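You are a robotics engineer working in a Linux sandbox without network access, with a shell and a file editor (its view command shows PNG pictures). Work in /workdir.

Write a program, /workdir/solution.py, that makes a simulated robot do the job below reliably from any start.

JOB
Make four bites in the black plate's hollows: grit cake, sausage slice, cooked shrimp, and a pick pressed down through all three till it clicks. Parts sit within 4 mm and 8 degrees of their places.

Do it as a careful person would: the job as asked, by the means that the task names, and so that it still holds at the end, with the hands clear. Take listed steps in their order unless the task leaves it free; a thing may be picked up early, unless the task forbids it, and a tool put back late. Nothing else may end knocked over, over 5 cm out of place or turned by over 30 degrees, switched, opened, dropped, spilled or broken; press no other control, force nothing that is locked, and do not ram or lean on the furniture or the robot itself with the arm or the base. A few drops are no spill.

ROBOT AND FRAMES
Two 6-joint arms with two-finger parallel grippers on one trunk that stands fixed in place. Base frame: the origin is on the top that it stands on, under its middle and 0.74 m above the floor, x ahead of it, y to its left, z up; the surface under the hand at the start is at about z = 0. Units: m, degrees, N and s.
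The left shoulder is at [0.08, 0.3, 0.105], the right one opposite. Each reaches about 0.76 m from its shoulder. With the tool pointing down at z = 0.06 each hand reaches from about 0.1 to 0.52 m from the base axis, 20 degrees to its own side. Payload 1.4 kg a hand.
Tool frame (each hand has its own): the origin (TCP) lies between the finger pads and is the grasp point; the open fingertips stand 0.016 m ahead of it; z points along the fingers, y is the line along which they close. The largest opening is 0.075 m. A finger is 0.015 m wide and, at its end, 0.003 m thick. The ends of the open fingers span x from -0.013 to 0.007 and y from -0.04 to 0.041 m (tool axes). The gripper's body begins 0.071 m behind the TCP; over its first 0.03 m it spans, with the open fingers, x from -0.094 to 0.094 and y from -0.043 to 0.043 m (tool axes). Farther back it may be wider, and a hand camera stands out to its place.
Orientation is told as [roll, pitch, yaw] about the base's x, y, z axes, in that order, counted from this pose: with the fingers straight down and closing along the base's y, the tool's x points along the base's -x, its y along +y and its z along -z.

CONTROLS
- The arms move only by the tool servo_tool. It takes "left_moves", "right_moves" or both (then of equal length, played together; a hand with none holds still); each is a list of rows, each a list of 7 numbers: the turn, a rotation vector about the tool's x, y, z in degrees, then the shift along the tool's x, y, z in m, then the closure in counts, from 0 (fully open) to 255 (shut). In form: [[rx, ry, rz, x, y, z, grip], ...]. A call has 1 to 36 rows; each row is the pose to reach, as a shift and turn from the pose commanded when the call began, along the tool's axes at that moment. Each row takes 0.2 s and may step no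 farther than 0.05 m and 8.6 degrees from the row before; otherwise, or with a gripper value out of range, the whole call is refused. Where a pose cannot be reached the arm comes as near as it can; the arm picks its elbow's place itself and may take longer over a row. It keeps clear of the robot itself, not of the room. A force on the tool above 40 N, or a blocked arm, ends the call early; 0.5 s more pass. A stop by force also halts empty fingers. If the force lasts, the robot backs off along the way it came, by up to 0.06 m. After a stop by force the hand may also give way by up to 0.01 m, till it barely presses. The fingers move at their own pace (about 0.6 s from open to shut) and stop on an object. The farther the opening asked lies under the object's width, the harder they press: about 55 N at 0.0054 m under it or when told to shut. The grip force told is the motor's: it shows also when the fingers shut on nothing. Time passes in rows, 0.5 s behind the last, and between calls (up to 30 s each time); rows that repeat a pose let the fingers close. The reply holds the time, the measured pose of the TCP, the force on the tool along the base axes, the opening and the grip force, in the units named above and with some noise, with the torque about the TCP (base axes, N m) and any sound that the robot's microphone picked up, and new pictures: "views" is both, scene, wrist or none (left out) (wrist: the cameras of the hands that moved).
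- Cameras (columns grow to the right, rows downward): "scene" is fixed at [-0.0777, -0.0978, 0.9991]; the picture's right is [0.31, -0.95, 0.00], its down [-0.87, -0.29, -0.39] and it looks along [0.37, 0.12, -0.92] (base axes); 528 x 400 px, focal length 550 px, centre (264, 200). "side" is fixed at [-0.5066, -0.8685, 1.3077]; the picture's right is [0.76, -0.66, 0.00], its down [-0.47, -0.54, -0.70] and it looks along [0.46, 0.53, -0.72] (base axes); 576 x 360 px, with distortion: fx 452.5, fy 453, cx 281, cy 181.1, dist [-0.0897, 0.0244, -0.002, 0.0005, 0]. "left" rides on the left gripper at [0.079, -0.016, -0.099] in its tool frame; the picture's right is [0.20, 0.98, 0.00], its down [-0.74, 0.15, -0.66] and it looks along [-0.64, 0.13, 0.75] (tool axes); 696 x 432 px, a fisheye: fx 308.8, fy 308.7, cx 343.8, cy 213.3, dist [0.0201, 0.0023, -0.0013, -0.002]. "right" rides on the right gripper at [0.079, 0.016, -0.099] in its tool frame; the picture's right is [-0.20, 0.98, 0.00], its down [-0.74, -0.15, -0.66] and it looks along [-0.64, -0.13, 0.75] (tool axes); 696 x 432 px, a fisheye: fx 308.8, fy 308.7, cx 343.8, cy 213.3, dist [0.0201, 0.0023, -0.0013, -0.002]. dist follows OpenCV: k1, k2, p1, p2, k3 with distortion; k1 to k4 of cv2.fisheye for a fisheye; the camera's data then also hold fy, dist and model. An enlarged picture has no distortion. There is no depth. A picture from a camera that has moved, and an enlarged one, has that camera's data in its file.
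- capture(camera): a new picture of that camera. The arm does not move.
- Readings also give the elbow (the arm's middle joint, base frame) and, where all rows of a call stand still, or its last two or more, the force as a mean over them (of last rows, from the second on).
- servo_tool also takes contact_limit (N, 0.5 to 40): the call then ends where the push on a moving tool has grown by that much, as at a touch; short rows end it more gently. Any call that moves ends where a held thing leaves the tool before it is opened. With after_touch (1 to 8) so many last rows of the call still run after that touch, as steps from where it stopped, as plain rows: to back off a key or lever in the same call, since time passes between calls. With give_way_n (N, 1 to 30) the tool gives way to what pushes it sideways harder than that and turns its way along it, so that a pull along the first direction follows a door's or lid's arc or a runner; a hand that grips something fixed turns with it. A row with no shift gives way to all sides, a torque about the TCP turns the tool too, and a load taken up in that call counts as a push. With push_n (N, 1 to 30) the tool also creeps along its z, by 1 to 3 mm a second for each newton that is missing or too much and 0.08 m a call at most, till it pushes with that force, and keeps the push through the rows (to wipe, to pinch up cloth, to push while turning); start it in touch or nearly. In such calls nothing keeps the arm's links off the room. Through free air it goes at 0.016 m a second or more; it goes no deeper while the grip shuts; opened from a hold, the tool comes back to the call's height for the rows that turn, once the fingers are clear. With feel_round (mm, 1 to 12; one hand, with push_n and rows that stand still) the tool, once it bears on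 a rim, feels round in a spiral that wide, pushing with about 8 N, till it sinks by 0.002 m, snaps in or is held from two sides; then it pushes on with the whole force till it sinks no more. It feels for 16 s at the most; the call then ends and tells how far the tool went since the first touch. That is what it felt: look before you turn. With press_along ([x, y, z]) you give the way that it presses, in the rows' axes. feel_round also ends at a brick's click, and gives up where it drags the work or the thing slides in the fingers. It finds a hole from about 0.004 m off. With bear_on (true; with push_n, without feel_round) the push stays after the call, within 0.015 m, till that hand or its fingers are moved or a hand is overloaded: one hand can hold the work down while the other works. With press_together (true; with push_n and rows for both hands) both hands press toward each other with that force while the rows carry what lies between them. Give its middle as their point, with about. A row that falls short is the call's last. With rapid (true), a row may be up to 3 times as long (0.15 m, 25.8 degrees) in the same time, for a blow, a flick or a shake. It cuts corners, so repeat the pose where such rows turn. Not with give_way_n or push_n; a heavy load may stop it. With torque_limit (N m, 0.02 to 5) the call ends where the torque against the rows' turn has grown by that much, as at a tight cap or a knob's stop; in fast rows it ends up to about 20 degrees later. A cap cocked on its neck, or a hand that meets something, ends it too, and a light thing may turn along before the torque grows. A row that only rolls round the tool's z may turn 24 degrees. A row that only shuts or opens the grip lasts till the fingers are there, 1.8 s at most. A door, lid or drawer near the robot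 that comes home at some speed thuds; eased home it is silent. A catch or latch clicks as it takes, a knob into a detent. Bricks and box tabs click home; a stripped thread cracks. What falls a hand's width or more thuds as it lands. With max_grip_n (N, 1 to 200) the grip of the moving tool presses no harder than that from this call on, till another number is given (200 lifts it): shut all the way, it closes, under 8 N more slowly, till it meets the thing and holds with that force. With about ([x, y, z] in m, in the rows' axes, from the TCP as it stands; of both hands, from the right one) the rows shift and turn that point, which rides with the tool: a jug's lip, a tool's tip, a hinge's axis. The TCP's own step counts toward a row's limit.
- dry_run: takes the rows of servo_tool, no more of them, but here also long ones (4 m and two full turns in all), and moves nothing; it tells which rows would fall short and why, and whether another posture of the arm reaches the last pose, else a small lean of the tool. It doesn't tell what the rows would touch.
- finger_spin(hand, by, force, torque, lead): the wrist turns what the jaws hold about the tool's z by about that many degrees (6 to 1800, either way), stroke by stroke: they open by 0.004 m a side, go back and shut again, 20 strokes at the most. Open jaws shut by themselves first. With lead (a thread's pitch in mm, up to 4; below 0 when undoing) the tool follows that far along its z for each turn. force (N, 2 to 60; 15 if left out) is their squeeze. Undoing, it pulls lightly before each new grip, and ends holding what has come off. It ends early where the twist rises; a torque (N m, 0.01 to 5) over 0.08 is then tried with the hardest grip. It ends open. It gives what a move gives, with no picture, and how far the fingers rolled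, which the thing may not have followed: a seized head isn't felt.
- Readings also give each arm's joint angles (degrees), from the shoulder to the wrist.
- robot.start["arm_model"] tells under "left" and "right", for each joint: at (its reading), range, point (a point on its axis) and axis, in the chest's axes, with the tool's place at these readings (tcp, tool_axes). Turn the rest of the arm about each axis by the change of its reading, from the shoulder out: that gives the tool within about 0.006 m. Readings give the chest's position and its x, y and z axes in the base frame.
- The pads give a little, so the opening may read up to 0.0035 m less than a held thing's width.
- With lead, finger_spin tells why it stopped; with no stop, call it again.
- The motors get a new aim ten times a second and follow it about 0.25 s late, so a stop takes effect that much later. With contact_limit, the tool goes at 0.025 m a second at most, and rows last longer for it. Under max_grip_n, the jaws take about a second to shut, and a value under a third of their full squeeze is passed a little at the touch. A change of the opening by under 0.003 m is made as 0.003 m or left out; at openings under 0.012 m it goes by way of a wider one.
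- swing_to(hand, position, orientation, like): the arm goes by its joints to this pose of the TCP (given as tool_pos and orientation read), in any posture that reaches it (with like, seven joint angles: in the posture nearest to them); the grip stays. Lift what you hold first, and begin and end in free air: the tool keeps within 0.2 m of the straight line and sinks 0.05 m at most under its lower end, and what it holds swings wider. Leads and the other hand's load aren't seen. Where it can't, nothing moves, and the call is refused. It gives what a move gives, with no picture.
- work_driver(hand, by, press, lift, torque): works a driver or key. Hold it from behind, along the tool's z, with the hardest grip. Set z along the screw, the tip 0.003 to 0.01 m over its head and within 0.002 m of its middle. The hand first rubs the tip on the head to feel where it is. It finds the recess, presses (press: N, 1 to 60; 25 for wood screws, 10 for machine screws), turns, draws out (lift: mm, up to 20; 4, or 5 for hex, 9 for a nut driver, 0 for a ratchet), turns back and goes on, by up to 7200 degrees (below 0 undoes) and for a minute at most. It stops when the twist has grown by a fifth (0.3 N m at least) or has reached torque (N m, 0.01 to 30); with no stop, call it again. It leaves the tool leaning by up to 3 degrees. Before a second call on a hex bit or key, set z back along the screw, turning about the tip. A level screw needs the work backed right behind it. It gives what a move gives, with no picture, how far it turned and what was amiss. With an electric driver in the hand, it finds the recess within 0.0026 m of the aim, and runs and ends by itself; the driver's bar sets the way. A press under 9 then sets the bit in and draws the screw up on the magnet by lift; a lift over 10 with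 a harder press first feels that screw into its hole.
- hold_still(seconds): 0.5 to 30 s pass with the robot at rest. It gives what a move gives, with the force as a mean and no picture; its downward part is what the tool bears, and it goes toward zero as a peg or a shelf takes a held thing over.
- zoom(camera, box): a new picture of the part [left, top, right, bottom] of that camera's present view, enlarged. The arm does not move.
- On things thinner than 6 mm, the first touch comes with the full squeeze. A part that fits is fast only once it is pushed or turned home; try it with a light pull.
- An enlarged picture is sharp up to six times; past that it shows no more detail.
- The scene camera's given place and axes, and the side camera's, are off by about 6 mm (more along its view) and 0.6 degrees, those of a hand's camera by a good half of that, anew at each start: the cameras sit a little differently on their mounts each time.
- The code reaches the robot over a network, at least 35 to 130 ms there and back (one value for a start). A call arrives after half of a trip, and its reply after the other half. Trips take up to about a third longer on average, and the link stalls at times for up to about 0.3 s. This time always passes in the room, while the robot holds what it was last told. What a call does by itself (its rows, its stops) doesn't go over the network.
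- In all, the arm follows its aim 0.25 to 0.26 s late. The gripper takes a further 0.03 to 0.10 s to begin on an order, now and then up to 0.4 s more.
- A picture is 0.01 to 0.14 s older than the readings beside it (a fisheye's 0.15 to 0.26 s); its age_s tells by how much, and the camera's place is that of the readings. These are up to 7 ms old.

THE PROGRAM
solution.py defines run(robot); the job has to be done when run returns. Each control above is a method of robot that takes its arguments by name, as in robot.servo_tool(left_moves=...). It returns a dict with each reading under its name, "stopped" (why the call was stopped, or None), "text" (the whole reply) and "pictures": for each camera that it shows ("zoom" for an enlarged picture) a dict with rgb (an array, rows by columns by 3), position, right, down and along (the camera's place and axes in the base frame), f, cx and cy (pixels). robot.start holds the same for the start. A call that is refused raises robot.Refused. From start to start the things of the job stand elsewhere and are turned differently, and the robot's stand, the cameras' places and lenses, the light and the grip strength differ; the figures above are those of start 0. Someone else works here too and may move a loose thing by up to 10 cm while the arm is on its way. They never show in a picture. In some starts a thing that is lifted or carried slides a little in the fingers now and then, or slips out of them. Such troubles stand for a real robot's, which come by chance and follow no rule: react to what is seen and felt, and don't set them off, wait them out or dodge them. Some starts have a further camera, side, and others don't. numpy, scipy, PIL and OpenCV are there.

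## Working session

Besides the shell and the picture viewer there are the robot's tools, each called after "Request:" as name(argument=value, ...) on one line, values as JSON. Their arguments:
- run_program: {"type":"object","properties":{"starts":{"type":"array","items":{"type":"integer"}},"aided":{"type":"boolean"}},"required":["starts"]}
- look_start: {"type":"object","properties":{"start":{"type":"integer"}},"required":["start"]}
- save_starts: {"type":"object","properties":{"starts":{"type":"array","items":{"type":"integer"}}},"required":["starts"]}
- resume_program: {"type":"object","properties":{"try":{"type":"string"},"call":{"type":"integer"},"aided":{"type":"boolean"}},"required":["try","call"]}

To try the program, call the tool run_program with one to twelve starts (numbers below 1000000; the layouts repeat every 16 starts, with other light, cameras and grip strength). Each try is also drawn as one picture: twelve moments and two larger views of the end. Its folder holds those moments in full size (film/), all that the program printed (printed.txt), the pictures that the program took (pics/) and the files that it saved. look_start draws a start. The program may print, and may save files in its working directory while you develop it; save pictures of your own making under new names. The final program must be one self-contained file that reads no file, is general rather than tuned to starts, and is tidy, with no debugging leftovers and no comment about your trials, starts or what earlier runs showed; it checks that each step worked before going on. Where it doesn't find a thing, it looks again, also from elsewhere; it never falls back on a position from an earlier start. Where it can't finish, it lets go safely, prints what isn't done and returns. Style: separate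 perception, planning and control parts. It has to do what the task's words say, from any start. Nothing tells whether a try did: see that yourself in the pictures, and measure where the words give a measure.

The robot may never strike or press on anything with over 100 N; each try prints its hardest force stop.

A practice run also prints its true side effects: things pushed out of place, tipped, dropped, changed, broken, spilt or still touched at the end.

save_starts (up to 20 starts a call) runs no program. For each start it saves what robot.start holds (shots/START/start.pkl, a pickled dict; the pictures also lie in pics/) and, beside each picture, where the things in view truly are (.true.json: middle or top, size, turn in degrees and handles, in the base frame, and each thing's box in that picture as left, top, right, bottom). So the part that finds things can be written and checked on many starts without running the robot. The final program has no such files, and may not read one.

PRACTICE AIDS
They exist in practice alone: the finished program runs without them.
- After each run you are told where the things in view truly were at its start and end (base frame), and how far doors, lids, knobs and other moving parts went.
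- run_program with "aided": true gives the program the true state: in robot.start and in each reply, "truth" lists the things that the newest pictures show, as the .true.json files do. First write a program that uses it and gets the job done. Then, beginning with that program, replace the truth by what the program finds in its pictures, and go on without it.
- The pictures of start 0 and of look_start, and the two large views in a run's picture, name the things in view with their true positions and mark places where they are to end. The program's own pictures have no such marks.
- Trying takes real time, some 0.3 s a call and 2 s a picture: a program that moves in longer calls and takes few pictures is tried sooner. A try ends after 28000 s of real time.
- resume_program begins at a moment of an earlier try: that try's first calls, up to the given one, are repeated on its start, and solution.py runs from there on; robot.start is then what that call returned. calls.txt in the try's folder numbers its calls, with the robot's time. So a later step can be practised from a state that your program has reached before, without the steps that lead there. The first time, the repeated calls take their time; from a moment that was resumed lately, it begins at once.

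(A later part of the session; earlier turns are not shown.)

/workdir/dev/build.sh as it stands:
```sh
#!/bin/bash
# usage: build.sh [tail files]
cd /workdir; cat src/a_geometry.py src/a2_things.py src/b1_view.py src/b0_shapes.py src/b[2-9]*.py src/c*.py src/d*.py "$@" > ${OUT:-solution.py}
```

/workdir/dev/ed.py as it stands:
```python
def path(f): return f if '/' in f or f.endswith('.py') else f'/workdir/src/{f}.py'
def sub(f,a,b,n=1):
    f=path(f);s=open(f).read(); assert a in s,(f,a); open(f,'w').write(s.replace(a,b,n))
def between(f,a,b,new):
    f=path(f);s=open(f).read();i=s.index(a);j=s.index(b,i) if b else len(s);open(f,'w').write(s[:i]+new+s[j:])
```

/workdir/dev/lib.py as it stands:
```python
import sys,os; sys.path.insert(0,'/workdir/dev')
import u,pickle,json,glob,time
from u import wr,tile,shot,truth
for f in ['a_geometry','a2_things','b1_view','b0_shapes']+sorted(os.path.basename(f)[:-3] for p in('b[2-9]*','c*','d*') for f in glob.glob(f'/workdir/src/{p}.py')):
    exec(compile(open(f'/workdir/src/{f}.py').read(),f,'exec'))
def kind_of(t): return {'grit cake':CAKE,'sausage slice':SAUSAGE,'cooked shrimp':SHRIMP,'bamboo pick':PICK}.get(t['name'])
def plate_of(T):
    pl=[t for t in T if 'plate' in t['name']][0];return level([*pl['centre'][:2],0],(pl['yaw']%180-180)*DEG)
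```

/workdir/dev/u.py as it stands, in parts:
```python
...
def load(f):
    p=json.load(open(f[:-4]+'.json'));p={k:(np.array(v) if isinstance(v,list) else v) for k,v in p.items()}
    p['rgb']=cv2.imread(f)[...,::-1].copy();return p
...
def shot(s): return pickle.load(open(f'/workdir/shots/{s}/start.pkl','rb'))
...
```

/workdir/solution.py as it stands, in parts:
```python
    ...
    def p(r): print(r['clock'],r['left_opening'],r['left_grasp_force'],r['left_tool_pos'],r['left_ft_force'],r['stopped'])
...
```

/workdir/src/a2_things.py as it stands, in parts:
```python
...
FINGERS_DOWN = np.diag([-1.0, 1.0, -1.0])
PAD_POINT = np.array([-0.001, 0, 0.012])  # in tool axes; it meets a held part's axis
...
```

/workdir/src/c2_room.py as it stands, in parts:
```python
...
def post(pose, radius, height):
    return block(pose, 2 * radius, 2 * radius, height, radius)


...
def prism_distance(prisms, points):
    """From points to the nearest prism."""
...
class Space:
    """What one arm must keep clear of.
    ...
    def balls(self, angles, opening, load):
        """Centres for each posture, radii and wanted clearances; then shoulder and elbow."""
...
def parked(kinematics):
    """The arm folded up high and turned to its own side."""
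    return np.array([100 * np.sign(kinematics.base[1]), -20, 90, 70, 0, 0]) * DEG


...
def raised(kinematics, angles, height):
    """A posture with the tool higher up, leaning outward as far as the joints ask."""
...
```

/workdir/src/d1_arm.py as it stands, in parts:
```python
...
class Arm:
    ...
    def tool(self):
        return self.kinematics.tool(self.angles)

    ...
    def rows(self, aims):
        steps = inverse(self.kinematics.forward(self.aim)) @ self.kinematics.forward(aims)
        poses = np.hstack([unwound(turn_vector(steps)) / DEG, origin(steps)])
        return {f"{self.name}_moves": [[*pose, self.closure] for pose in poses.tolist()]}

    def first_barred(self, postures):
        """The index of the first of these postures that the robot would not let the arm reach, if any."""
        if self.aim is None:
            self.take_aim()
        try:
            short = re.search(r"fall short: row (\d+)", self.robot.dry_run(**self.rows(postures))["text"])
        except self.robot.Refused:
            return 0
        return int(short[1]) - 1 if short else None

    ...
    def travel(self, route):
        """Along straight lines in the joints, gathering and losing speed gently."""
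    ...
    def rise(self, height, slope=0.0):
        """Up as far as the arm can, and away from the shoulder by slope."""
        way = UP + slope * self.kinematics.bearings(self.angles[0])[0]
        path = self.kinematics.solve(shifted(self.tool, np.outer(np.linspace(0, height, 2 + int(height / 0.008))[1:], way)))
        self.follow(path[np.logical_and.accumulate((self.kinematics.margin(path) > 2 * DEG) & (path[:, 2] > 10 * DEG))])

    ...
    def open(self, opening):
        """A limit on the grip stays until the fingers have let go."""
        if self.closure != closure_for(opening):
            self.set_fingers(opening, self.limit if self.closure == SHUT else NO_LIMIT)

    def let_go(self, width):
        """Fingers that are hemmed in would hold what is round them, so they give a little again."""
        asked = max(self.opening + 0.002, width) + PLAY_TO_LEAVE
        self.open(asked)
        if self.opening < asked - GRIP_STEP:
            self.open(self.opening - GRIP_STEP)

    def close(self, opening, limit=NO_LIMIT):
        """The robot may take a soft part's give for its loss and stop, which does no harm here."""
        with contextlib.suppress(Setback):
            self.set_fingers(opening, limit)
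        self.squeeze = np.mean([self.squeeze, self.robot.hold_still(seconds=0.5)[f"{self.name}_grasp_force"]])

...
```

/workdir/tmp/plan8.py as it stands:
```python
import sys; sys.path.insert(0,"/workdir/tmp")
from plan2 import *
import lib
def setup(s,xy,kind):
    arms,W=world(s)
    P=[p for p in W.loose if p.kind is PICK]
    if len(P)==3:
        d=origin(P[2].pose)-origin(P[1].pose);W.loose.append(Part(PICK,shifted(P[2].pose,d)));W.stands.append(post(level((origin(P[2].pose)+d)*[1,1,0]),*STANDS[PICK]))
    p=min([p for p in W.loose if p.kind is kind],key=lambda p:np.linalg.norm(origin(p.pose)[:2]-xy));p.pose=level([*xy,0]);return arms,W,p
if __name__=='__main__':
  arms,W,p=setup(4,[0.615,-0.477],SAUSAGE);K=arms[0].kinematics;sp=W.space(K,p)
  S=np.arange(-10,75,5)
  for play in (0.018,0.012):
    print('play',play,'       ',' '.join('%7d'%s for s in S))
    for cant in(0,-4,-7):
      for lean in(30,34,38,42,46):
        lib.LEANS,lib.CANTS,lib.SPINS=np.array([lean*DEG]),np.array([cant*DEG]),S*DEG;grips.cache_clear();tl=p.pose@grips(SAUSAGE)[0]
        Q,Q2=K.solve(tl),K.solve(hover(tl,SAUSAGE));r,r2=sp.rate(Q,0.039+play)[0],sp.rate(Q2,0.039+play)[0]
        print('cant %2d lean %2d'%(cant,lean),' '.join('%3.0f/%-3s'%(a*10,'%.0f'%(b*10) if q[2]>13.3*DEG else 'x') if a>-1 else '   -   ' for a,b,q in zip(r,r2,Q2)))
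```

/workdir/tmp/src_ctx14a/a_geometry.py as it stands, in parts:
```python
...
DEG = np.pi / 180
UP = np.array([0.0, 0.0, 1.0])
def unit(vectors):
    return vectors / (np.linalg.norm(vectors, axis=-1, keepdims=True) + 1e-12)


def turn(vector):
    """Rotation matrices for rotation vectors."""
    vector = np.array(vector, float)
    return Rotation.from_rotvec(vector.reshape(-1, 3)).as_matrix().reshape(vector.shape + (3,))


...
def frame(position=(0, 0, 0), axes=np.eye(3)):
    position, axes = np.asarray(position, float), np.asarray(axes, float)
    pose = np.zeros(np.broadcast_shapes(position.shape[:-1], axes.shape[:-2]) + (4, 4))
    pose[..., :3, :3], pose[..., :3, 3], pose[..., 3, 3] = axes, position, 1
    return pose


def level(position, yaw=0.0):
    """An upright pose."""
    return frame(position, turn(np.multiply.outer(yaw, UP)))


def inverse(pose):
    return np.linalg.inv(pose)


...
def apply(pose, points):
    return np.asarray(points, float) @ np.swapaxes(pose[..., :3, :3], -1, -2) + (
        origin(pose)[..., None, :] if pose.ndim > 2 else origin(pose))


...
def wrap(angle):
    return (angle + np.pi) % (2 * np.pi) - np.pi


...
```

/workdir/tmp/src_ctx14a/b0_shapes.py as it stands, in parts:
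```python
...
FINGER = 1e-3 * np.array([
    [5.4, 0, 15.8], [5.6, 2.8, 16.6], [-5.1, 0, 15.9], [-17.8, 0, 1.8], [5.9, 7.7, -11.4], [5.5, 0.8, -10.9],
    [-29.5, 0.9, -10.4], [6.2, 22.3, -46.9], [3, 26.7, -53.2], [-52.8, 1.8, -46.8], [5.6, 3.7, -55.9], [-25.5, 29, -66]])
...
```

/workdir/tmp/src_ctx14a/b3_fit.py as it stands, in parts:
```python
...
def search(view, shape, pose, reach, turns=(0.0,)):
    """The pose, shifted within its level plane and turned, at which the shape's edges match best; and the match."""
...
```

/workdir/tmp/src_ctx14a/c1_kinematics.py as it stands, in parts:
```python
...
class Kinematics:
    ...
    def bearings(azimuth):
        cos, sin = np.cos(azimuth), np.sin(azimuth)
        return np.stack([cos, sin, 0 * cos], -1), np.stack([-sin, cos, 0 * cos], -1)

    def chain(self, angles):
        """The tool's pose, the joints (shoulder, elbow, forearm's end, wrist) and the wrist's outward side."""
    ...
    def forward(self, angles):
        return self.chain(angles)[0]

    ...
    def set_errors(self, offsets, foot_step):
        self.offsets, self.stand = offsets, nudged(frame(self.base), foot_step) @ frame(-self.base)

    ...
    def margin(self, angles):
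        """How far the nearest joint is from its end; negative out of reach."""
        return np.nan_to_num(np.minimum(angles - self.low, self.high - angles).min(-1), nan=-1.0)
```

```bash
cd /workdir && python - <<'E'
import sys; sys.path.insert(0,"/workdir/dev")
from ed import *
between('d1_arm','    def let_go','    def close(self','''    def let_go(self, width):
        """Fingers that cannot open stick in a hollow; they take hold again and open a little higher up."""
        asked = max(self.opening + 0.002, width) + PLAY_TO_LEAVE
        for _ in range(3):
            self.open(asked)
            if self.opening > asked - GRIP_STEP:
                break
            self.close(self.opening - GRIP_STEP)
            self.rise(0.003)

''')
E
cat tmp/near8.py; grep -h "BARRED" runs/*_start11/trace.txt runs/*_start27/trace.txt | cut -d' ' -f3- | sort | uniq -c | sort -rn | head -40; ls -d runs/*_start11 runs/*_start27
```

```text
import sys; sys.path.insert(0,"/workdir/tmp")
from plan8 import *
arms,W=world(11)
p=min([p for p in W.loose if p.kind is SAUSAGE],key=lambda p:np.linalg.norm(origin(p.pose)[:2]-[0.132,-0.38]));print(origin(p.pose))
K=arms[0].kinematics;sp=W.space(K,p);print(K.base,apply(K.stand,K.base))
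L=[l for l in pickle.load(open(f'runs/041_start11/log.pkl','rb')) if l['tag']=='near'][0]['out'];print(apply(L[0][8],K.base),L[0][9]/DEG)
for i in (0,1,2):
  for j in range(50,62):
    tl=p.pose@grips(SAUSAGE)[i,j];Q=K.solve(np.array([tl,hover(tl,SAUSAGE)]));r=sp.rate(Q,0.0578)[0]
    ce,ra,wa,_=sp.balls(Q[:1],0.0578,());dd=np.array([(prism_distance([pr],ce)-ra)[0]/wa for pr in sp.prisms]);k=np.unravel_index(dd.argmin(),dd.shape)
    print(round(LEANS[i]/DEG),round(SPINS[j]/DEG),(Q/DEG).round().tolist(),r.round(2),(K.margin(Q)/DEG).round(),'ball',k[1],origin(sp.prisms[k[0]].pose).round(3),sp.prisms[k[0]].half.round(3))
     89   BARRED right 35 of 36 [-87 -9 119 88 11 -30] 0.058
     60   BARRED right 35 of 36 [-73 -16 121 85 5 -30] 0.058
     57   BARRED right 35 of 36 [-62 -26 125 83 -0 -32] 0.058
     20   BARRED right 35 of 36 [-75 -17 121 85 6 -33] 0.058
     16   BARRED right 33 of 36 [-88 -9 117 87 10 -28] 0.058
     15   BARRED right 0 of 6 [-60 -6 118 89 5 -13] 0.058
     12   BARRED right 35 of 36 [-81 -6 116 88 9 -26] 0.058
     12   BARRED right 35 of 36 [-61 -26 125 83 -0 -32] 0.058
     12   BARRED right 0 of 6 [-59 -30 126 84 -0 -34] 0.058
     11   BARRED right 0 of 6 [-59 2 115 92 6 -9] 0.057
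     10   BARRED right 0 of 6 [-58 -30 127 85 -0 -31] 0.057
     10   BARRED right 0 of 6 [-57 -29 126 84 -0 -27] 0.057
      9   BARRED right 0 of 6 [-69 -22 125 86 6 -34] 0.058
      9   BARRED right 0 of 6 [-59 -30 126 84 -0 -34] 0.057
      9   BARRED right 0 of 6 [-57 -29 126 84 0 -27] 0.058
      8   BARRED right 34 of 36 [-87 -9 118 87 10 -30] 0.058
      8   BARRED right 34 of 36 [-87 -9 118 87 10 -29] 0.058
      8   BARRED right 34 of 36 [-87 -10 118 88 11 -30] 0.058
      8   BARRED right 33 of 36 [-87 -9 118 88 11 -30] 0.058
      8   BARRED right 3 of 6 [-68 14 118 83 10 -13] 0.058
      8   BARRED right 0 of 6 [-69 -22 125 86 6 -34] 0.057
      8   BARRED right 0 of 6 [-60 -6 118 89 5 -13] 0.057
      8   BARRED right 0 of 6 [-59 -18 122 86 4 -19] 0.058
      7   BARRED right 0 of 6 [-60 -18 122 86 4 -19] 0.058
      6   BARRED right 34 of 36 [-73 -16 121 85 5 -30] 0.058
      6   BARRED right 3 of 6 [-59 9 119 81 5 -9] 0.058
      6   BARRED right 3 of 6 [-59 8 120 81 5 -9] 0.057
      6   BARRED right 0 of 6 [-72 -11 121 89 9 -26] 0.057
      6   BARRED right 0 of 6 [-69 -1 117 91 10 -17] 0.058
      6   BARRED right 0 of 6 [-65 -8 119 89 7 -18] 0.058
      6   BARRED right 0 of 6 [-62 9 112 95 8 -9] 0.058
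      6   BARRED right 0 of 6 [-59 3 114 92 6 -9] 0.058
      6   BARRED right 0 of 6 [-56 -28 126 84 -0 -27] 0.058
      5   BARRED right 35 of 36 [-60 -26 124 82 -0 -28] 0.058
      5   BARRED right 33 of 36 [-89 -9 117 86 10 -27] 0.058
      5   BARRED right 3 of 6 [-71 13 119 82 11 -15] 0.057
      5   BARRED right 3 of 6 [-69 6 122 80 10 -17] 0.058
      5   BARRED right 3 of 6 [-62 16 116 84 7 -9] 0.058
      5   BARRED right 0 of 6 [-70 -23 125 87 6 -38] 0.058
      5   BARRED right 0 of 6 [-69 -1 118 91 10 -17] 0.057
runs/032_start11
runs/041_start11
runs/042_start11
runs/048_start11
runs/048_start27
```

```bash
cd /workdir && for r in 042_start11 048_start11 048_start27; do echo == $r; cat runs/$r/printed.txt | cut -c1-220 | tail -12; grep -n "MOVE saus\|PLACED saus" runs/$r/trace.txt | cut -d: -f2- | awk '{k=$3$4$6$7$8; if(k!=p) print; p=k}' | head -20; done; python - <<'E'
import sys; sys.path.insert(0,"/workdir/dev")
from lib import *
class R: start=shot(11)
a=Arm(R,'right');K=a.kinematics;print(K.low/DEG,K.high/DEG,K.links,K.hand,K.shoulder)
E
sed -n 1,60p dev/exp3.py; grep -l "near" tmp/*.py dev/*.py
```

```text
== 042_start11
  !! 276 412.9 servo_tool ['heard: snap'] None
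Setback: a sausage slice lies out of reach.
Setback: a sausage slice lies out of reach.
Setback: a sausage slice lies out of reach.
Setback: a sausage slice lies out of reach.
Setback: a sausage slice lies out of reach.
Setback: a sausage slice lies out of reach.
Bite 1: done.
Bite 2: not done, it lacks: shrimp, pick.
Bite 3: not done, it lacks: shrimp, pick.
Bite 4: not done, it lacks: sausage slice, shrimp, pick.
calls 893 clock 839.4 real 1006 cpu 115
198 281 MOVE sausage slice left [0.370 0.303 -0.000] -> 0 cost 0.4 lean 7
220 313 PLACED sausage slice 0 [0.6 0.6 27.0] 
280 420 MOVE sausage slice right [0.443 -0.519 -0.000] -> 2 cost 0.0 lean 7
304 455 PLACED sausage slice 2 [0.5 -0.5 27.0] 
304 455 MOVE sausage slice left [0.265 0.188 0.000] -> 1 cost 0.4 lean 15
328 494 MOVE sausage slice right [0.308 -0.093 0.027] -> 1 cost 0.1 lean 0
334 509 PLACED sausage slice 1 [-2.0 0.1 27.0] 
334 509 MOVE sausage slice right [0.143 -0.394 -0.000] -> 3 cost 2.3 lean 10
338 515 MOVE sausage slice right [0.143 -0.393 -0.001] -> 3 cost 3.8 lean 0
342 517 MOVE sausage slice right [0.143 -0.395 -0.001] -> 3 cost 4.8 lean 20
346 520 MOVE sausage slice right [0.143 -0.393 -0.001] -> 3 cost 6.3 lean 10
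350 523 MOVE sausage slice right [0.142 -0.394 -0.001] -> 3 cost 7.2 lean 28
354 526 MOVE sausage slice right [0.143 -0.394 -0.001] -> 3 cost 8.7 lean 10
358 529 MOVE sausage slice right [0.142 -0.394 -0.001] -> 3 cost 9.8 lean 0
362 532 MOVE sausage slice right [0.143 -0.395 -0.001] -> 3 cost 10.4 lean 20
366 535 MOVE sausage slice right [0.143 -0.393 -0.001] -> 3 cost 11.3 lean 20
374 542 MOVE sausage slice right [0.143 -0.395 -0.001] -> 3 cost 13.1 lean 28
378 545 MOVE sausage slice right [0.143 -0.393 -0.001] -> 3 cost 14.5 lean 10
382 548 MOVE sausage slice right [0.142 -0.393 -0.001] -> 3 cost 15.3 lean 28
386 551 MOVE sausage slice right [0.143 -0.394 -0.001] -> 3 cost 17.4 lean 10
== 048_start11
Setback: the right arm stopped: out of reach.
Setback: a sausage slice lies out of reach.
Setback: a sausage slice lies out of reach.
Setback: a sausage slice lies out of reach.
Setback: a sausage slice lies out of reach.
Setback: a sausage slice lies out of reach.
Setback: a sausage slice lies out of reach.
Bite 1: done.
Bite 2: not done, it lacks: shrimp, pick.
Bite 3: not done, it lacks: shrimp, pick.
Bite 4: not done, it lacks: sausage slice, shrimp, pick.
calls 975 clock 829.6 real 1206 cpu 120
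172 245 MOVE sausage slice left [0.371 0.303 -0.000] -> 0 cost 0.1 lean -7
196 285 PLACED sausage slice 0 [0.2 0.4 27.0] 
271 412 MOVE sausage slice right [0.443 -0.519 -0.000] -> 2 cost 0.0 lean -7
293 446 PLACED sausage slice 2 [-0.4 0.3 27.0] 
293 446 MOVE sausage slice left [0.265 0.188 0.000] -> 1 cost 0.1 lean -15
317 486 PLACED sausage slice 1 [-0.4 -0.1 27.0] 
317 486 MOVE sausage slice right [0.143 -0.394 -0.000] -> 3 cost 2.4 lean 10
324 498 MOVE sausage slice right [0.143 -0.393 -0.000] -> 3 cost 3.8 lean 0
328 501 MOVE sausage slice right [0.143 -0.395 -0.001] -> 3 cost 4.8 lean 20
332 504 MOVE sausage slice right [0.143 -0.394 -0.001] -> 3 cost 6.2 lean 10
357 514 MOVE sausage slice right [0.143 -0.395 -0.001] -> 3 cost 10.3 lean 35
361 518 MOVE sausage slice right [0.143 -0.393 -0.001] -> 3 cost 11.0 lean 20
365 521 MOVE sausage slice right [0.143 -0.394 -0.001] -> 3 cost 12.5 lean 20
415 541 MOVE sausage slice right [0.143 -0.395 -0.001] -> 3 cost 19.0 lean 20
419 544 MOVE sausage slice right [0.143 -0.394 -0.001] -> 3 cost 21.2 lean 20
440 551 MOVE sausage slice right [0.144 -0.393 -0.001] -> 3 cost 22.8 lean 0
473 572 MOVE sausage slice right [0.143 -0.394 -0.001] -> 3 cost 25.8 lean 10
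493 588 MOVE sausage slice right [0.143 -0.393 -0.001] -> 3 cost 29.1 lean 20
514 595 MOVE sausage slice right [0.143 -0.394 -0.001] -> 3 cost 33.6 lean 35
547 611 MOVE sausage slice right [0.143 -0.395 -0.001] -> 3 cost 38.5 lean 28
== 048_start27
Setback: the right arm stopped: out of reach.
Setback: a sausage slice lies out of reach.
  !! 975 891.5 servo_tool ["right hand out of reach, approached as far as the arm can: row 12 (row 12: the arm would meet the robot's body; short by 0.004 m and 1.0 degrees)"] None
Setback: the right arm stopped: out of reach.
  !! 1011 909.0 servo_tool ["right hand out of reach, approached as far as the arm can: row 12 (row 12: the arm would meet the robot's body; short by 0.007 m and 1.0 degrees)"] None
Setback: the right arm stopped: out of reach.
Setback: a sausage slice lies out of reach.
Bite 1: done.
Bite 2: not done, it lacks: shrimp, pick.
Bite 3: not done, it lacks: shrimp, pick.
Bite 4: not done, it lacks: sausage slice, shrimp, pick.
calls 1027 clock 914.4 real 1215 cpu 101
165 249 MOVE sausage slice left [0.366 0.294 -0.000] -> 0 cost 0.0 lean -7
190 289 PLACED sausage slice 0 [0.3 0.2 27.0] 
246 394 MOVE sausage slice right [0.435 -0.523 -0.000] -> 2 cost 0.0 lean -7
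268 429 PLACED sausage slice 2 [-0.7 0.3 27.0] 
268 429 MOVE sausage slice right [0.136 -0.398 -0.000] -> 3 cost 0.7 lean 10
273 437 MOVE sausage slice left [0.261 0.181 -0.000] -> 1 cost 0.1 lean -15
296 479 PLACED sausage slice 1 [-0.1 -0.3 27.0] 
296 479 MOVE sausage slice right [0.137 -0.397 -0.001] -> 3 cost 1.9 lean 0
308 491 MOVE sausage slice right [0.136 -0.398 -0.000] -> 3 cost 3.2 lean 28
312 495 MOVE sausage slice right [0.137 -0.397 -0.001] -> 3 cost 4.0 lean 20
316 497 MOVE sausage slice right [0.136 -0.397 -0.001] -> 3 cost 4.7 lean 10
328 507 MOVE sausage slice right [0.137 -0.397 -0.001] -> 3 cost 8.3 lean 0
332 511 MOVE sausage slice right [0.137 -0.398 -0.001] -> 3 cost 9.4 lean 20
336 514 MOVE sausage slice right [0.136 -0.397 -0.001] -> 3 cost 10.5 lean 20
344 520 MOVE sausage slice right [0.137 -0.398 -0.001] -> 3 cost 11.5 lean 28
348 524 MOVE sausage slice right [0.137 -0.397 -0.001] -> 3 cost 12.7 lean 10
360 533 MOVE sausage slice right [0.136 -0.396 -0.001] -> 3 cost 16.3 lean 10
364 536 MOVE sausage slice right [0.136 -0.397 -0.001] -> 3 cost 17.5 lean 0
368 539 MOVE sausage slice right [0.136 -0.398 -0.001] -> 3 cost 17.2 lean 20
372 542 MOVE sausage slice right [0.137 -0.397 -0.001] -> 3 cost 19.0 lean 28
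[-147.999  -88.01   -11.75   -74.23   -87.998 -118.004] [173.001 117.99  161.25  101.77   88.002 117.996] [0.264 0.252 0.074] [0.044 0.    0.166] (np.float64(0.02000099997500124), np.float64(0.105))
DQ={'left':np.radians([1.2,-0.39,0.54,-2.8,0.32,-0.83]),'right':np.radians([-0.3,0.42,1.07,-0.51,-0.45,0.7])}
BAND=np.radians([0.32,0.55,0.45,0.65,0.48,0.42]);SAG=np.radians([0,-0.12,-0.05,0.05,0,0])
def grip_R(yaw,lean): return rpy2R([0,-lean,yaw])
class CArm(JArm):
    def __init__(s,robot,h):
        super().__init__(robot,h);s.dq=DQ[h]
        s.swing(s.p+[0,0,0.005],R2rpy(s.R))
    def true(s): return s.K.forward(s.q()+s.dq)
    def Q(s,p,R):
        q=s.K.inverse(np.array(p,float),R)-s.dq
        assert (q>s.K.low+0.025).all() and (q<s.K.high-0.025).all(),np.degrees(q)
        return q
    def path(s,qs,hold=1,**k):
        prev=s.q();out=[];d=np.clip((s.qc()-prev-SAG)/BAND,-1,1)
        for q in qs:
            dq=q-prev;mv=abs(dq)>np.radians(0.05);d=np.where(mv,np.sign(dq),d*0.7);out.append(q+SAG+d*BAND);prev=np.where(mv,q,prev)
        return s.jrows(out+[out[-1]]*hold,**k)
    def jgo(s,p,R,**k):
        a=s.q();b=s.Q(p,R);n=int(max(np.degrees(abs(b-a)).max()/4.5,np.linalg.norm(s.true()[0]-p)/0.025))+1
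        return s.path([a+(b-a)*t for t in np.arange(1,n+1)/n],**k)
    def lin(s,p,R,step=0.008,**k):
        a=s.true()[0];p=np.array(p,float);n=int(np.linalg.norm(p-a)/step)+1
        return s.path([s.Q(a+(p-a)*t,R) for t in np.arange(1,n+1)/n],**k)
    def settle(s,p,R):
        for i in range(3):
            if np.linalg.norm(s.true()[0]-p)<0.001:break
            s.path([s.Q(p,R)])
    def grip(s,w,n=3,**k):
        r=s.rows([(s.p,s.R)]*n,g=int(np.clip((0.0749-w)/0.0002955,0,255)) if w>0 else 255,**k)
        print('  grip',w,r[s.h+'_opening'],r[s.h+'_grasp_force'],r['clock']);return r
    def thing(s,name,near,tag=''):
        r=s.cap(tag=tag);T=[t for t in r['truth'] if name in t['name']]
        t=min(T,key=lambda t:np.linalg.norm(np.array(t['centre'])-near))
        print('  ',tag,name,t['centre'],t['yaw'],t['tilt'],t['foot_top_z'],'tcp',s.true()[0].round(4),'F',s.r[s.h+'_ft_force'],s.r[s.h+'_opening'],s.r[s.h+'_grasp_force']);return t
def move(A,name,src,yaw0,dst,yaw1,tcp_h,half,open_w,force,lean=0):
    R=grip_R(yaw0,lean);src=np.array(src);dst=np.array(dst)
    g=src+[0,0,tcp_h]
    A.jgo(np.r_[g[:2],0.10],R,g=int((0.0749-open_w)/0.0002955));A.lin(g+[0,0,0.035],R,0.02);A.settle(g+[0,0,0.035],R);A.thing(name,src,'look')
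    A.lin(g,R);A.settle(g,R);A.thing(name,src,'down')
    A.grip(0,n=8,max_grip_n=force);A.thing(name,src,'shut')
    A.lin(np.r_[g[:2],0.09],R,0.012);t=A.thing(name,A.true()[0],'lifted')
    R=grip_R(yaw1,lean);g=dst+[0,0,tcp_h]
    A.jgo(np.r_[g[:2],0.10],R);t=A.thing(name,A.true()[0],'over')
    for hv in(0.025,0.008,0.005):
        p=A.true()[0]+dst+[0,0,half+hv]-t['centre'];A.lin(p,R);A.settle(p,R);t=A.thing(name,A.true()[0],'hover')
    A.zoom(A.h,[200,20,500,320])
    p=A.true()[0]+dst+[0,0,half-0.001]-t['centre'];A.lin(p,R,0.003);A.thing(name,p,'set')
    A.grip(open_w,n=4);A.thing(name,p,'open')
    A.lin(np.r_[p[:2],0.09],R,0.012);return A.thing(name,p,'after')
tmp/edit3.py
tmp/exp_near.py
tmp/fing2.py
tmp/near.py
tmp/near2.py
tmp/near3.py
tmp/near4.py
tmp/near5.py
tmp/near6.py
tmp/near8.py
tmp/sol_posmode.py
dev/exp3.py
dev/trace.py
```

```bash
cd /workdir && cat tmp/exp_near.py; cat tmp/near6.py | head -30; cat runs/041_start11/printed.txt | cut -c1-600 | head -20
```

```text
def run(robot):
    _G['r']=r=Spy(robot);job=Job(r);job.take_stock();W=job.world
    out=[]
    for part in W.loose:
        arm=min(job.arms,key=lambda a:np.linalg.norm(origin(part.pose)-apply(a.kinematics.stand,a.kinematics.base)));K=arm.kinematics
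        d=origin(inverse(K.stand)@part.pose)-K.base;rad=np.hypot(*d[:2])
        if rad>0.125: continue
        print(part.kind.name,origin(part.pose),arm.name,'r %.3f'%rad,'limits',K.low/DEG,K.high/DEG)
        arm.open(part.kind.width+PLAY_TO_TAKE)
        safe=np.array([np.arctan2(d[1],d[0]),-5*DEG,100*DEG,75*DEG,0,0]);safe[0]=np.clip(safe[0],K.low[0]+.1,K.high[0]-.1)
        job.go(arm,safe)
        sp=W.space(K,part);T=part.pose@grips(part.kind)
        for i,lean in enumerate(LEANS):
            for j,spin in enumerate(SPINS):
                for h in (0,0.02,part.kind.lift):
                    q=K.solve(shifted(T[i,j],h*UP))
                    if K.margin(q)<1*DEG or j%2: continue
                    room=sp.rate(q[None],arm.opening)[0][0]
                    t=r.dry_run(**arm.rows(np.linspace(arm.aim,q,9)[1:]))['text']
                    m=re.search(r'\(row (\d+): ([^;]*); short by ([\d.]+)',t)
                    out.append((arm.name,part.kind.name,lean,spin,h,q,room,m and (int(m[1]),m[2],float(m[3])),K.stand,K.offsets))
    LOG.append(dict(tag='near',n=0,out=out));save()
import sys; sys.path.insert(0,"/workdir/dev")
from lib import *
from scipy.optimize import differential_evolution
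D=[]
for s,name in ((11,'right'),(15,'left')):
    class R: start=shot(s)
    K=Arm(R,name).kinematics
    L=[l for l in pickle.load(open(f'runs/041_start{s}/log.pkl','rb')) if l['tag']=='near'][0]['out']
    Q=np.array([o[5] for o in L]);bad=np.array([o[7] is not None for o in L])
    print(s,set(o[7][1] for o in L if o[7]),bad.mean())
    T=K.forward(Q);T[:,:3,3]-=K.base
    D.append((T,bad,Q,np.array([o[7][0] if o[7] else 9 for o in L])))
T=np.vstack([d[0] for d in D]);bad=np.concatenate([d[1] for d in D]);Q=np.vstack([d[2] for d in D]);row=np.concatenate([d[3] for d in D])
def dist(p):
    a=np.array([p[0],0,p[1]]);b=np.array([p[2],0,p[3]]);P=np.einsum('nij,kj->nki',T[:,:3,:3],np.linspace(a,b,5))+T[:,None,:3,3]
    d=np.maximum(abs(P-[p[7],0,0])-[p[4],p[5],p[6]],0);return np.linalg.norm(d,axis=-1).min(1)
def loss(p):
    m=(dist(p)-p[8])*np.where(bad,-1,1);return np.mean(np.where(bad,1,4)*np.log1p(np.exp(-m/0.002)))
for seed in range(3):
    r=differential_evolution(loss,[(-.1,.05),(-.2,.02),(-.1,.05),(-.2,.02),(0,.1),(0,.2),(0,.2),(-.05,.05),(0,.15)],seed=seed,maxiter=300,tol=1e-4)
    m=(dist(r.x)-r.x[8])*np.where(bad,-1,1);print(r.x.round(3),r.fun,(m<0).sum(),m.min())
sausage slice [ 0.143 -0.394 -0.   ] right r 0.108 limits [-147.999  -88.01   -11.75   -74.23   -87.998 -118.004] [173.001 117.99  161.25  101.77   88.002 117.996]
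```

```bash
cd /workdir && cat > tmp/exp_keep.py <<'E'


def run(robot):
    import pickle,time
    arm=Arm(robot,'right');K=arm.kinematics;K.set_errors(np.zeros(6),np.zeros(6))
    arm.travel([arm.angles,*raised(K,arm.angles,0.07),np.r_[arm.angles[0],parked(K)[1:4],arm.angles[4:]]])
    arm.open(0.0565);az=np.arctan2(-0.08,0.072)
    arm.travel([arm.angles,np.array([az,0,90*DEG,80*DEG,0,0])])
    out=[];rs=np.arange(0.17,0.079,-0.003);n=0
    for cant in (0,-8,8):
      for lean in range(-50,51,5 if cant==0 else 10):
        for spin in range(0,360,10):
            axes=turn((az+spin*DEG)*UP)@turn([cant*DEG,0,0])@turn([0,-lean*DEG,0])@FINGERS_DOWN
            low=(axes@(FINGER*[1,0,1]-PAD_POINT).T)[2].min()-abs(cant*DEG)*0.042/4
            P=K.base+np.outer(rs,[np.cos(az),np.sin(az),0])+(0.0025-low)*UP-axes@PAD_POINT
            Q=K.inverse(frame(P,axes));ok=K.margin(Q)>1*DEG
            if not ok[rs<0.135].any(): continue
            i0=ok.argmax();i1=i0+np.logical_and.accumulate(ok[i0:]).sum();Q=Q[i0:i1]
            far=Q[0]+[0,0,-12*DEG,0,0,0]
            try: t=robot.dry_run(**arm.rows(np.vstack([(arm.aim+far)/2,far,Q])))['text']
            except robot.Refused as e: t='refused '+str(e)
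            if n<3: print(t)
            n+=1;out.append((cant,lean,spin,rs[i0:i1],Q,t))
    pickle.dump(out,open('keep.pkl','wb'));print(n)
E
dev/build.sh tmp/exp_keep.py
```

```text
(no output)
```

Request:
run_program(starts=[11], aided=true)

```text
start 11: the program ran to its end; ended at 100 s after 1164 calls; force stops 0; side effects: none; picture: runs/062_start11/film.png
truly, at the start (base frame, m): long stoneware plate middle [0.297, -0.121, 0.006], turned -91.0 degrees; grit cake middle [0.072, 0.121, 0.01], turned 5.0 degrees; sausage slice middle [0.257, 0.2, 0.005], turned 128.0 degrees; cooked shrimp middle [0.474, 0.054, 0.011], turned -89.0 degrees; grit cake middle [0.465, 0.225, 0.01], turned -17.0 degrees; sausage slice middle [0.363, 0.315, 0.005], turned -137.0 degrees; cooked shrimp middle [0.462, -0.023, 0.011], turned 1.0 degrees; grit cake middle [0.188, -0.139, 0.01], turned -38.0 degrees; sausage slice middle [0.132, -0.38, 0.005], turned 30.0 degrees; cooked shrimp middle [0.449, -0.099, 0.011], turned 116.0 degrees; grit cake middle [0.169, 0.206, 0.01], turned 176.0 degrees; sausage slice middle [0.43, -0.505, 0.005], turned 161.0 degrees; cooked shrimp middle [0.435, -0.176, 0.011], turned -169.0 degrees; bamboo pick middle [0.243, -0.406, 0.044], turned -88.0 degrees; bamboo pick middle [0.289, -0.404, 0.044], turned -88.0 degrees; bamboo pick middle [0.335, -0.403, 0.044], turned -88.0 degrees
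truly, at the end (base frame, m): long stoneware plate middle [0.297, -0.121, 0.006], turned -91.0 degrees; grit cake middle [0.072, 0.121, 0.01], turned 5.0 degrees; sausage slice middle [0.257, 0.2, 0.005], turned 128.0 degrees; cooked shrimp middle [0.474, 0.054, 0.011], turned -89.0 degrees; grit cake middle [0.465, 0.225, 0.01], turned -17.0 degrees; sausage slice middle [0.363, 0.315, 0.005], turned -137.0 degrees; cooked shrimp middle [0.462, -0.023, 0.011], turned 1.0 degrees; grit cake middle [0.188, -0.139, 0.01], turned -38.0 degrees; sausage slice middle [0.132, -0.38, 0.005], turned 30.0 degrees; cooked shrimp middle [0.449, -0.099, 0.011], turned 116.0 degrees; grit cake middle [0.169, 0.206, 0.01], turned 176.0 degrees; sausage slice middle [0.43, -0.505, 0.005], turned 161.0 degrees; cooked shrimp middle [0.435, -0.176, 0.011], turned -169.0 degrees; bamboo pick middle [0.243, -0.406, 0.044], turned -88.0 degrees; bamboo pick middle [0.289, -0.404, 0.044], turned -88.0 degrees; bamboo pick middle [0.335, -0.403, 0.044], turned -88.0 degrees
every row is in reach
every row is in reach
every row is in reach
1160
```

```bash
cd /workdir && cat > tmp/keep1.py <<'E'
import sys; sys.path.insert(0,"/workdir/dev")
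from lib import *
D=pickle.load(open('runs/062_start11/keep.pkl','rb'))
print(Counter(re.sub(r'[\d.]+','N',d[5])[:230] for d in D).most_common(6))
print([d[5] for d in D if 'short' in d[5]][:2])
tab={}
for cant,lean,spin,rs,Q,t in D:
    m=re.search(r'fall short: row (\d+)',t)
    if 'refused' in t: s=' ref'
    elif m:
        i=int(m[1])-3;s='%3.0f!'%(rs[i-1]*1e3) if i>0 else '  x '
    else: s='%3.0f '%(rs[-1]*1e3)
    tab[cant,lean,spin]=s
for cant in(0,-8,8):
    print('cant',cant,'  '+''.join('%4d'%s for s in list(range(-130,131,10))))
    for lean in range(-50,51,5 if cant==0 else 10):
        print('lean %4d'%lean,''.join(tab.get((cant,lean,s%360),'  . ') for s in range(-130,131,10)))
E
python tmp/keep1.py
```

```text
[("right hand would fall short: row N, N, N, N, N, N, N, N, N, N, N, N, N, N, N, N, N, N, N, N, N, N, N, N, N, N, N, N, N, N, N (row N: the arm would meet the robot's body; short by N m and N degrees; no clear posture reaches the las", 114), ("right hand would fall short: row N, N, N, N, N, N, N, N, N, N, N, N, N, N, N (row N: the arm would meet the robot's body; short by N m and N degrees; no clear posture reaches the last pose from here)", 66), ("right hand would fall short: row N, N, N, N, N, N, N, N, N, N, N, N, N, N, N, N (row N: the arm would meet the robot's body; short by N m and N degrees; no clear posture reaches the last pose from here)", 63), ('every row is in reach', 47), ("right hand would fall short: row N, N, N, N, N, N, N, N, N, N, N, N, N (row N: the arm would meet the robot's body; short by N m and N degrees; no clear posture reaches the last pose from here)", 45), ("right hand would fall short: row N, N, N, N, N, N, N, N, N, N, N, N, N, N (row N: the arm would meet the robot's body; short by N m and N degrees; no clear posture reaches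 the last pose from here)", 42)]
["right hand would fall short: row 33 (row 33: the arm would meet the robot's body; short by 0.005 m and 0.0 degrees; no clear posture reaches the last pose from here; it does with the tool turned by [-3.0, 15.0, 0.0] degrees about the base axes)", "right hand would fall short: row 31, 32, 33 (row 31: the arm would meet the robot's body; short by 0.005 m and 0.0 degrees; no clear posture reaches the last pose from here; it does with the tool turned by [-6.0, 14.0, 0.0] degrees about the base axes)"]
cant 0   -130-120-110-100 -90 -80 -70 -60 -50 -40 -30 -20 -10   0  10  20  30  40  50  60  70  80  90 100 110 120 130
lean  -50   x   x 167!155!146!134!125!116!110!104! 95! 89! 83! 80  80  80  80  80  80  83! 89! 95! 98! 98!101!113!125!
lean  -45   x   x 167!155!146!137!128!119!110!104! 98! 92! 83! 80  80  80  80  80  86! 89! 95! 95! 95! 92!104!113!125!
lean  -40   x   x 167!155!146!137!128!119!113!107!101! 92! 86! 80  80  83! 86! 89! 92! 95! 98! 95! 92! 98!104!113!128!
lean  -35   x   x 167!155!146!134!128!122!113!107!101! 95! 89! 86! 89! 92! 95! 98!101!101! 98! 92! 95!104!107!116!128!
lean  -30   x   x 167!155!143!134!128!122!116!110!104! 98! 92! 95!101!104!104!107!107!101! 98! 89!101!107!110!119!131!
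lean  -25   x   x 167!155!143!134!128!125!119!110!104!101! 98!107!113!113!113!116!110!104! 92! 98!104!110!113!122!131!
lean  -20   x   x 167!155!140!134!128!125!122!113!107!101!107!119!125!125!125!122!116!101! 95!104!107!110!116!125!137!
lean  -15   x   x 167!152!137!131!128!125!122!116!110!104!116!131!137!134!134!128!116! 98!101!107!110!113!119!128!143!
lean  -10   x   x 167!152!137!131!128!125!125!119!113!107!125!140!146!143!140!131!113! 98!107!110!113!116!122!134!149!
lean   -5 170!170!161!152!140!131!125!125!125!122!116!113!137!152!155!152!149!134!113!104!110!113!113!119!125!137!152!
lean    0 149!155!152!146!137!131!125!125!128!125!119!125!146!164!167!164!155!134!116!110!113!116!116!122!128!140!155!
lean    5   x 143!146!143!137!131!125!125!128!128!125!134!158!  x   x   x 161!137!116!116!119!116!122!128!128!140!  x 
lean   10   . 137!137!137!134!128!125!125!128!128!128!143!  x   x   x   x 170!146!113!119!119!119!128!128!128!140!  . 
lean   15   .   . 128!131!131!128!125!125!128!131!131!149!  x   x   x   x   x 143!119!122!122!125!131!131!128!  .   . 
lean   20   .   .   . 128!128!125!125!128!128!134!134!155!  x   x   x   x   x 137!122!125!122!131!134!134!  .   .   . 
lean   25   .   .   . 131 125!125!125!128!128!137!137!155!  x   x   x   x   x 122!125!125!131!137!137!134!  .   .   . 
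lean   30   .   .   .   . 119 122!125!128!128!140!143!152!  x   x   x   x   x   x 146!128!140!143!140!  .   .   .   . 
lean   35   .   .   .   .   . 119!122!128!128!140!146!149!  x   x   x   x   x   x   x 140!146!146!  .   .   .   .   . 
lean   40   .   .   .   .   .   . 122!125!131!143!152!152!  x   x   x   x   x   x   x 149!155!  .   .   .   .   .   . 
lean   45   .   .   .   .   .   .   . 125!131!143!155!158!  x   .   x   x   x   x   x 161!  .   .   .   .   .   .   . 
lean   50   .   .   .   .   .   .   .   . 128!143!161!167!  x   .   x   x   x   x 161!  .   .   .   .   .   .   .   . 
cant -8   -130-120-110-100 -90 -80 -70 -60 -50 -40 -30 -20 -10   0  10  20  30  40  50  60  70  80  90 100 110 120 130
lean  -50   x   x 167!152!140!128!119!113!107!104! 98! 92! 86! 80  80  80  80  80  83! 95!104!113!119!122!119!122!134!
lean  -40   x   x 164!149!137!128!119!113!107!104!101! 95! 89! 83! 80  83! 92! 95!104!113!116!116!113!110!113!122!143!
lean  -30   x   x 164!149!134!125!119!116!110!104!101! 98! 92! 86! 95!107!113!116!122!125!119!110!104!110!113!134!143!
lean  -20   x   x 161!146!131!125!119!116!113!110!104!101! 95!104!122!131!134!137!134!125!113!107!113!113!125!137!146!
lean  -10 167!164!155!143!131!125!119!116!113!113!107!104!107!128!146!152!152!149!137!116!110!116!116!125!134!140!158!
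lean    0 140!140!140!137!128!122!119!116!116!116!113!110!131!155!170!170!170!158!137!113!119!122!125!134!137!149!  x 
lean   10   x 125!125!128!125!119!116!116!116!119!119!119!155!  x   x   x   x 164!134!122!125!128!137!140!140!  .   . 
lean   20   .   . 113!116!119!116!116!119!119!122!125!134!  x   x   x   x   x 158!125!128!131!143!146!143!  .   .   . 
lean   30   .   .   .   . 110!113!116!122!125!125!131!131!  x   x   x   x   x   x   x 134!149!155!  .   .   .   .   . 
lean   40   .   .   .   .   . 125 113!122!125!128!137!140!  x   x   x   x   x   x   x 158!164!  .   .   .   .   .   . 
lean   50   .   .   .   .   .   .   . 128 122!128!149!155!  x   x   .   x   x   x   x   .   .   .   .   .   .   .   . 
cant 8   -130-120-110-100 -90 -80 -70 -60 -50 -40 -30 -20 -10   0  10  20  30  40  50  60  70  80  90 100 110 120 130
lean  -50   x   x   x 161!152!140!131!119!110!104! 95! 89! 80  80  80  80  80  80  80  80  80  80  80  83! 95!104!122!
lean  -40   x   x   x 161!152!146!134!125!116!107!101! 92! 86! 80  80  80  80  80  80  80  80  80  86! 95!101!107!122!
lean  -30   x   x   x 161!152!146!137!131!122!113!104! 98! 98! 98! 95! 95! 95! 92! 86! 80  80  86! 95!101!107!113!122!
lean  -20   x   x   x 161!152!143!140!134!128!119!110!113!119!122!119!116!110!101! 92! 80  89! 98!101!104!110!119!134!
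lean  -10   x   x   x 161!149!140!137!137!134!125!119!125!140!143!140!134!125!107! 86! 95!101!104!104!107!113!125!140!
lean    0   x 170!167!158!146!137!137!137!137!134!125!140!161!167!161!152!137!110! 98!104!107!107!107!113!116!125!143!
lean   10   .   . 149!149!143!137!134!137!140!140!137!161!  x   x   x   x 146!122!110!113!113!110!116!119!119!125!  x 
lean   20   .   .   . 137!137!134!134!134!143!146!143!  x   x   x   x   x 158!113!119!119!116!122!122!122!119!  .   . 
lean   30   .   .   .   .   . 131!131!134!143!152!152!170!  x   x   x   x 167!170!122!122!128!131!131!  .   .   .   . 
lean   40   .   .   .   .   .   . 131 134!143!155!161!164!  x   x   x   x   x   x   x 137!143!140!  .   .   .   .   . 
lean   50   .   .   .   .   .   .   .   . 137!155!  x   x   .   x   x   x   x   x 152!155!  .   .   .   .   .   .   . 
```

```bash
cd /workdir && cat > tmp/keep2.py <<'E'
import sys; sys.path.insert(0,"/workdir/dev")
from lib import *
D=pickle.load(open('runs/062_start11/keep.pkl','rb'))
class R: start=shot(11)
K=Arm(R,'right').kinematics
B=[];M=[]
for cant,lean,spin,rs,Q,t in D:
    m=re.search(r'fall short: row (\d+).*?short by ([\d.]+)',t)
    if m and int(m[1])>3 and 'body' in t:
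        i=int(m[1])-3;B.append(Q[i]);M.append((cant,lean,spin,rs[i],float(m[2])))
B=np.array(B);M=np.array(M)
if __name__=='__main__':
    print(Counter(M[:,4]))
    for q in ([-62,16,116,84,7,-9],[-59,2,115,92,6,-9],[-66,15,116,84,9,-11]):
        q=np.array(q)*DEG;f=lambda T:(np.hypot(*(apply(T,PAD_POINT)-K.base)[:2]).round(4),apply(T,PAD_POINT)[2].round(4));print(f(K.forward(q)),f(K.tool(q)))
    print(USUAL_ERRORS[:6]/DEG)
    K.set_errors(np.zeros(6),np.zeros(6));K.true=lambda q:q
    sp=Space(K,[]);c,r,w,(sh,el)=sp.balls(B,0.0565,())
    foot=prism_distance([post(level(K.base),0.04,0.11)],c)-r
    up=(el-sh)[:,None];fs=c-sh[:,None];s=np.clip((fs*up).sum(-1)/(up**2).sum(-1),0,1);ua=(np.linalg.norm(fs-s[...,None]*up,axis=-1)-0.046-r);ua[:,-4:]=1
    both=np.minimum(foot,ua)
    for cant in (0,):
      for lean in range(-50,51,10):
        sel=np.where((M[:,0]==cant)&(M[:,1]==lean))[0];sel=sel[np.argsort(wrap(M[sel,2]*DEG))]
        print(lean,' '.join('%d:%s%d=%.0f'%(wrap(M[i,2]*DEG)/DEG,'F' if foot[i].min()<ua[i].min() else 'U',both[i].argmin(),both[i].min()*1e3) for i in sel[::2]))
E
python tmp/keep2.py
```

```text
Counter({np.float64(0.005): 283, np.float64(0.004): 253, np.float64(0.003): 149, np.float64(0.006): 129})
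(np.float64(0.1029), np.float64(0.0126)) (np.float64(0.1019), np.float64(0.0103))
(np.float64(0.0987), np.float64(0.0557)) (np.float64(0.0978), np.float64(0.0537))
(np.float64(0.1076), np.float64(0.0149)) (np.float64(0.1067), np.float64(0.0127))
[0.  0.1 0.4 0.  0.  0. ]
-50 -109:U22=35 -90:U22=41 -69:U31=43 -49:U31=28 -29:U31=12 -9:U31=-2 70:U31=-13 90:U31=-7 109:F9=-9 130:F10=-18
-40 -109:U22=30 -90:U22=32 -69:U22=43 -49:U31=29 -29:U31=11 -9:U31=-8 29:U31=-19 49:U31=-14 70:U31=-6 90:U31=-5 109:F9=-12 130:F10=-16
-30 -109:U22=27 -90:U22=22 -69:U22=32 -49:U31=30 -29:U31=7 -9:U31=-14 9:U31=-16 29:U31=-15 49:U31=-6 70:U31=-3 90:U9=-8 109:U9=-17 130:F10=-14
-20 -109:U22=26 -90:U22=12 -69:U22=21 -49:U31=34 -29:U31=4 -9:U31=-15 9:U31=-11 29:U31=-9 49:U31=-2 70:U9=-3 90:U9=-14 109:U9=-17 130:U10=-10
-10 -109:U23=21 -90:U22=4 -69:U22=11 -49:U22=28 -29:U31=3 -9:U31=-14 9:U31=-10 29:U31=-7 49:U31=-3 70:U9=-6 90:U9=-17 109:U10=-15 130:U11=-12
0 -130:U24=-19 -109:U23=5 -90:U22=0 -69:U22=-1 -49:U22=18 -29:U31=3 -9:U31=-13 9:U31=-10 29:U31=-6 49:U31=3 70:U9=-12 90:U9=-19 109:U10=-16 130:U11=-14
10 -120:U24=-19 -99:U23=-4 -80:U22=-9 -59:U22=-4 -39:U30=13 -19:U31=-8 40:U31=-0 59:U9=-9 80:U9=-18 99:U10=-12 119:U11=-17
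20 -99:U23=-13 -80:U22=-14 -59:U22=-9 -39:U22=9 -19:U31=-4 49:U9=-8 70:U9=-17 90:U10=-4
30 -80:U22=-14 -59:U22=-13 -39:U22=6 -19:U30=-11 59:U9=-13 80:U9=4
40 -69:U22=-15 -49:U22=-9 -29:U29=2 59:U9=4
50 -49:U26=-9 -29:U27=0 49:U9=14
```

```bash
cd /workdir && cat > tmp/keep3.py <<'E'
import sys; sys.path.insert(0,"/workdir/tmp")
from keep2 import *
# where is the obstacle? project tool-frame sample points into the rotating frame & the reverse
tool,joints,outw=K.chain(B)
def segdist(P,a,b):
    d=b-a;s=np.clip(((P-a[:,None])*d[:,None]).sum(-1)/(d*d).sum(-1)[:,None],0,1);return np.linalg.norm(P-a[:,None]-s[...,None]*d[:,None],axis=-1)
out,across=K.bearings(B[:,0]);sh,el=joints[0],joints[1];al=unit(el-sh);nr=np.cross(across,al)
def model(p,NH,NO):
    H=p[:4*NH].reshape(NH,4);O=p[4*NH:].reshape(NO,7)
    P=apply(tool,H[:,:3]);ds=[]
    for o in O:
        a=sh+o[0]*al+o[1]*across+o[2]*nr;b=sh+o[3]*al+o[4]*across+o[5]*nr
        ds.append(segdist(P,a,b)-H[:,3]-o[6])
    return np.concatenate(ds,1)
from multiprocessing import Pool
def fit(a):
    seed,NH,NO=a;g=np.random.default_rng(seed)
    H=np.column_stack([g.uniform(-.09,.09,NH),g.uniform(-.06,.06,NH),g.uniform(-.15,0,NH),np.full(NH,.02)])
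    O=np.array([[0,0,0,.26,0,0,.04]]+[np.r_[g.uniform(-.06,.06,6),.03] for _ in range(NO-1)])
    p0=np.r_[H.ravel(),O.ravel()];p=p0
    for T in(.01,.003,.001):
        r=least_squares(lambda p:np.r_[-T*np.log(np.exp(-model(p,NH,NO)/T).sum(1)+1e-200)+0.0015,0.03*(p-p0)],p,max_nfev=60);p=r.x
    return np.sqrt(np.mean((model(p,NH,NO).min(1)+0.0015)**2)),p
if __name__=='__main__':
  print(os.cpu_count())
  for NH,NO in((3,1),(5,1),(5,2)):
    with Pool(4) as P: R=sorted(P.map(fit,[(s,NH,NO) for s in range(12)]),key=lambda r:r[0])
    print(NH,NO,[round(r[0]*1e3,1) for r in R]);p=R[0][1];print(p[:4*NH].reshape(-1,4).round(3));print(p[4*NH:].reshape(-1,7).round(3));print(np.bincount(model(p,NH,NO).argmin(1)))
E
OMP_NUM_THREADS=1 timeout 550 python tmp/keep3.py
```

```text
2
3 1 [np.float64(0.2), np.float64(0.2), np.float64(0.2), np.float64(0.2), np.float64(0.2), np.float64(0.3), np.float64(0.3), np.float64(0.3), np.float64(1.0), np.float64(1.1), np.float64(1.5), np.float64(1.6)]
[[ 0.03   0.002 -0.054 -0.037]
 [-0.044  0.    -0.166  0.076]
 [-0.024 -0.003 -0.194  0.043]]
[[-0.058  0.137  0.051  0.088  0.137  0.219  0.062]]
[  0 805   9]
5 1 [np.float64(0.2), np.float64(0.2), np.float64(0.2), np.float64(0.3), np.float64(0.3), np.float64(0.3), np.float64(0.3), np.float64(0.3), np.float64(0.3), np.float64(0.3), np.float64(0.9), np.float64(1.1)]
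[[ 0.049 -0.03  -0.031 -0.016]
 [-0.044  0.    -0.166  0.107]
 [ 0.06  -0.025 -0.084 -0.009]
 [-0.052  0.059 -0.044  0.018]
 [ 0.001  0.005 -0.002  0.001]]
[[-0.056  0.146  0.047  0.088  0.146  0.219  0.041]]
[  0 813   0   1]
5 2 [np.float64(0.2), np.float64(0.2), np.float64(0.2), np.float64(0.3), np.float64(0.3), np.float64(0.3), np.float64(0.3), np.float64(0.3), np.float64(0.4), np.float64(0.9), np.float64(1.0), np.float64(1.1)]
[[ 0.016  0.036 -0.117  0.006]
 [ 0.152 -0.036 -0.101 -0.001]
 [ 0.034  0.117 -0.115 -0.036]
 [-0.044  0.    -0.166  0.091]
 [-0.038  0.003 -0.075  0.019]]
[[ 0.029  0.048  0.001  0.258 -0.007  0.007  0.009]
 [ 0.083  0.131  0.215 -0.044  0.131  0.062  0.041]]
[  0   3   0   2   0   0   0   1 808]
```

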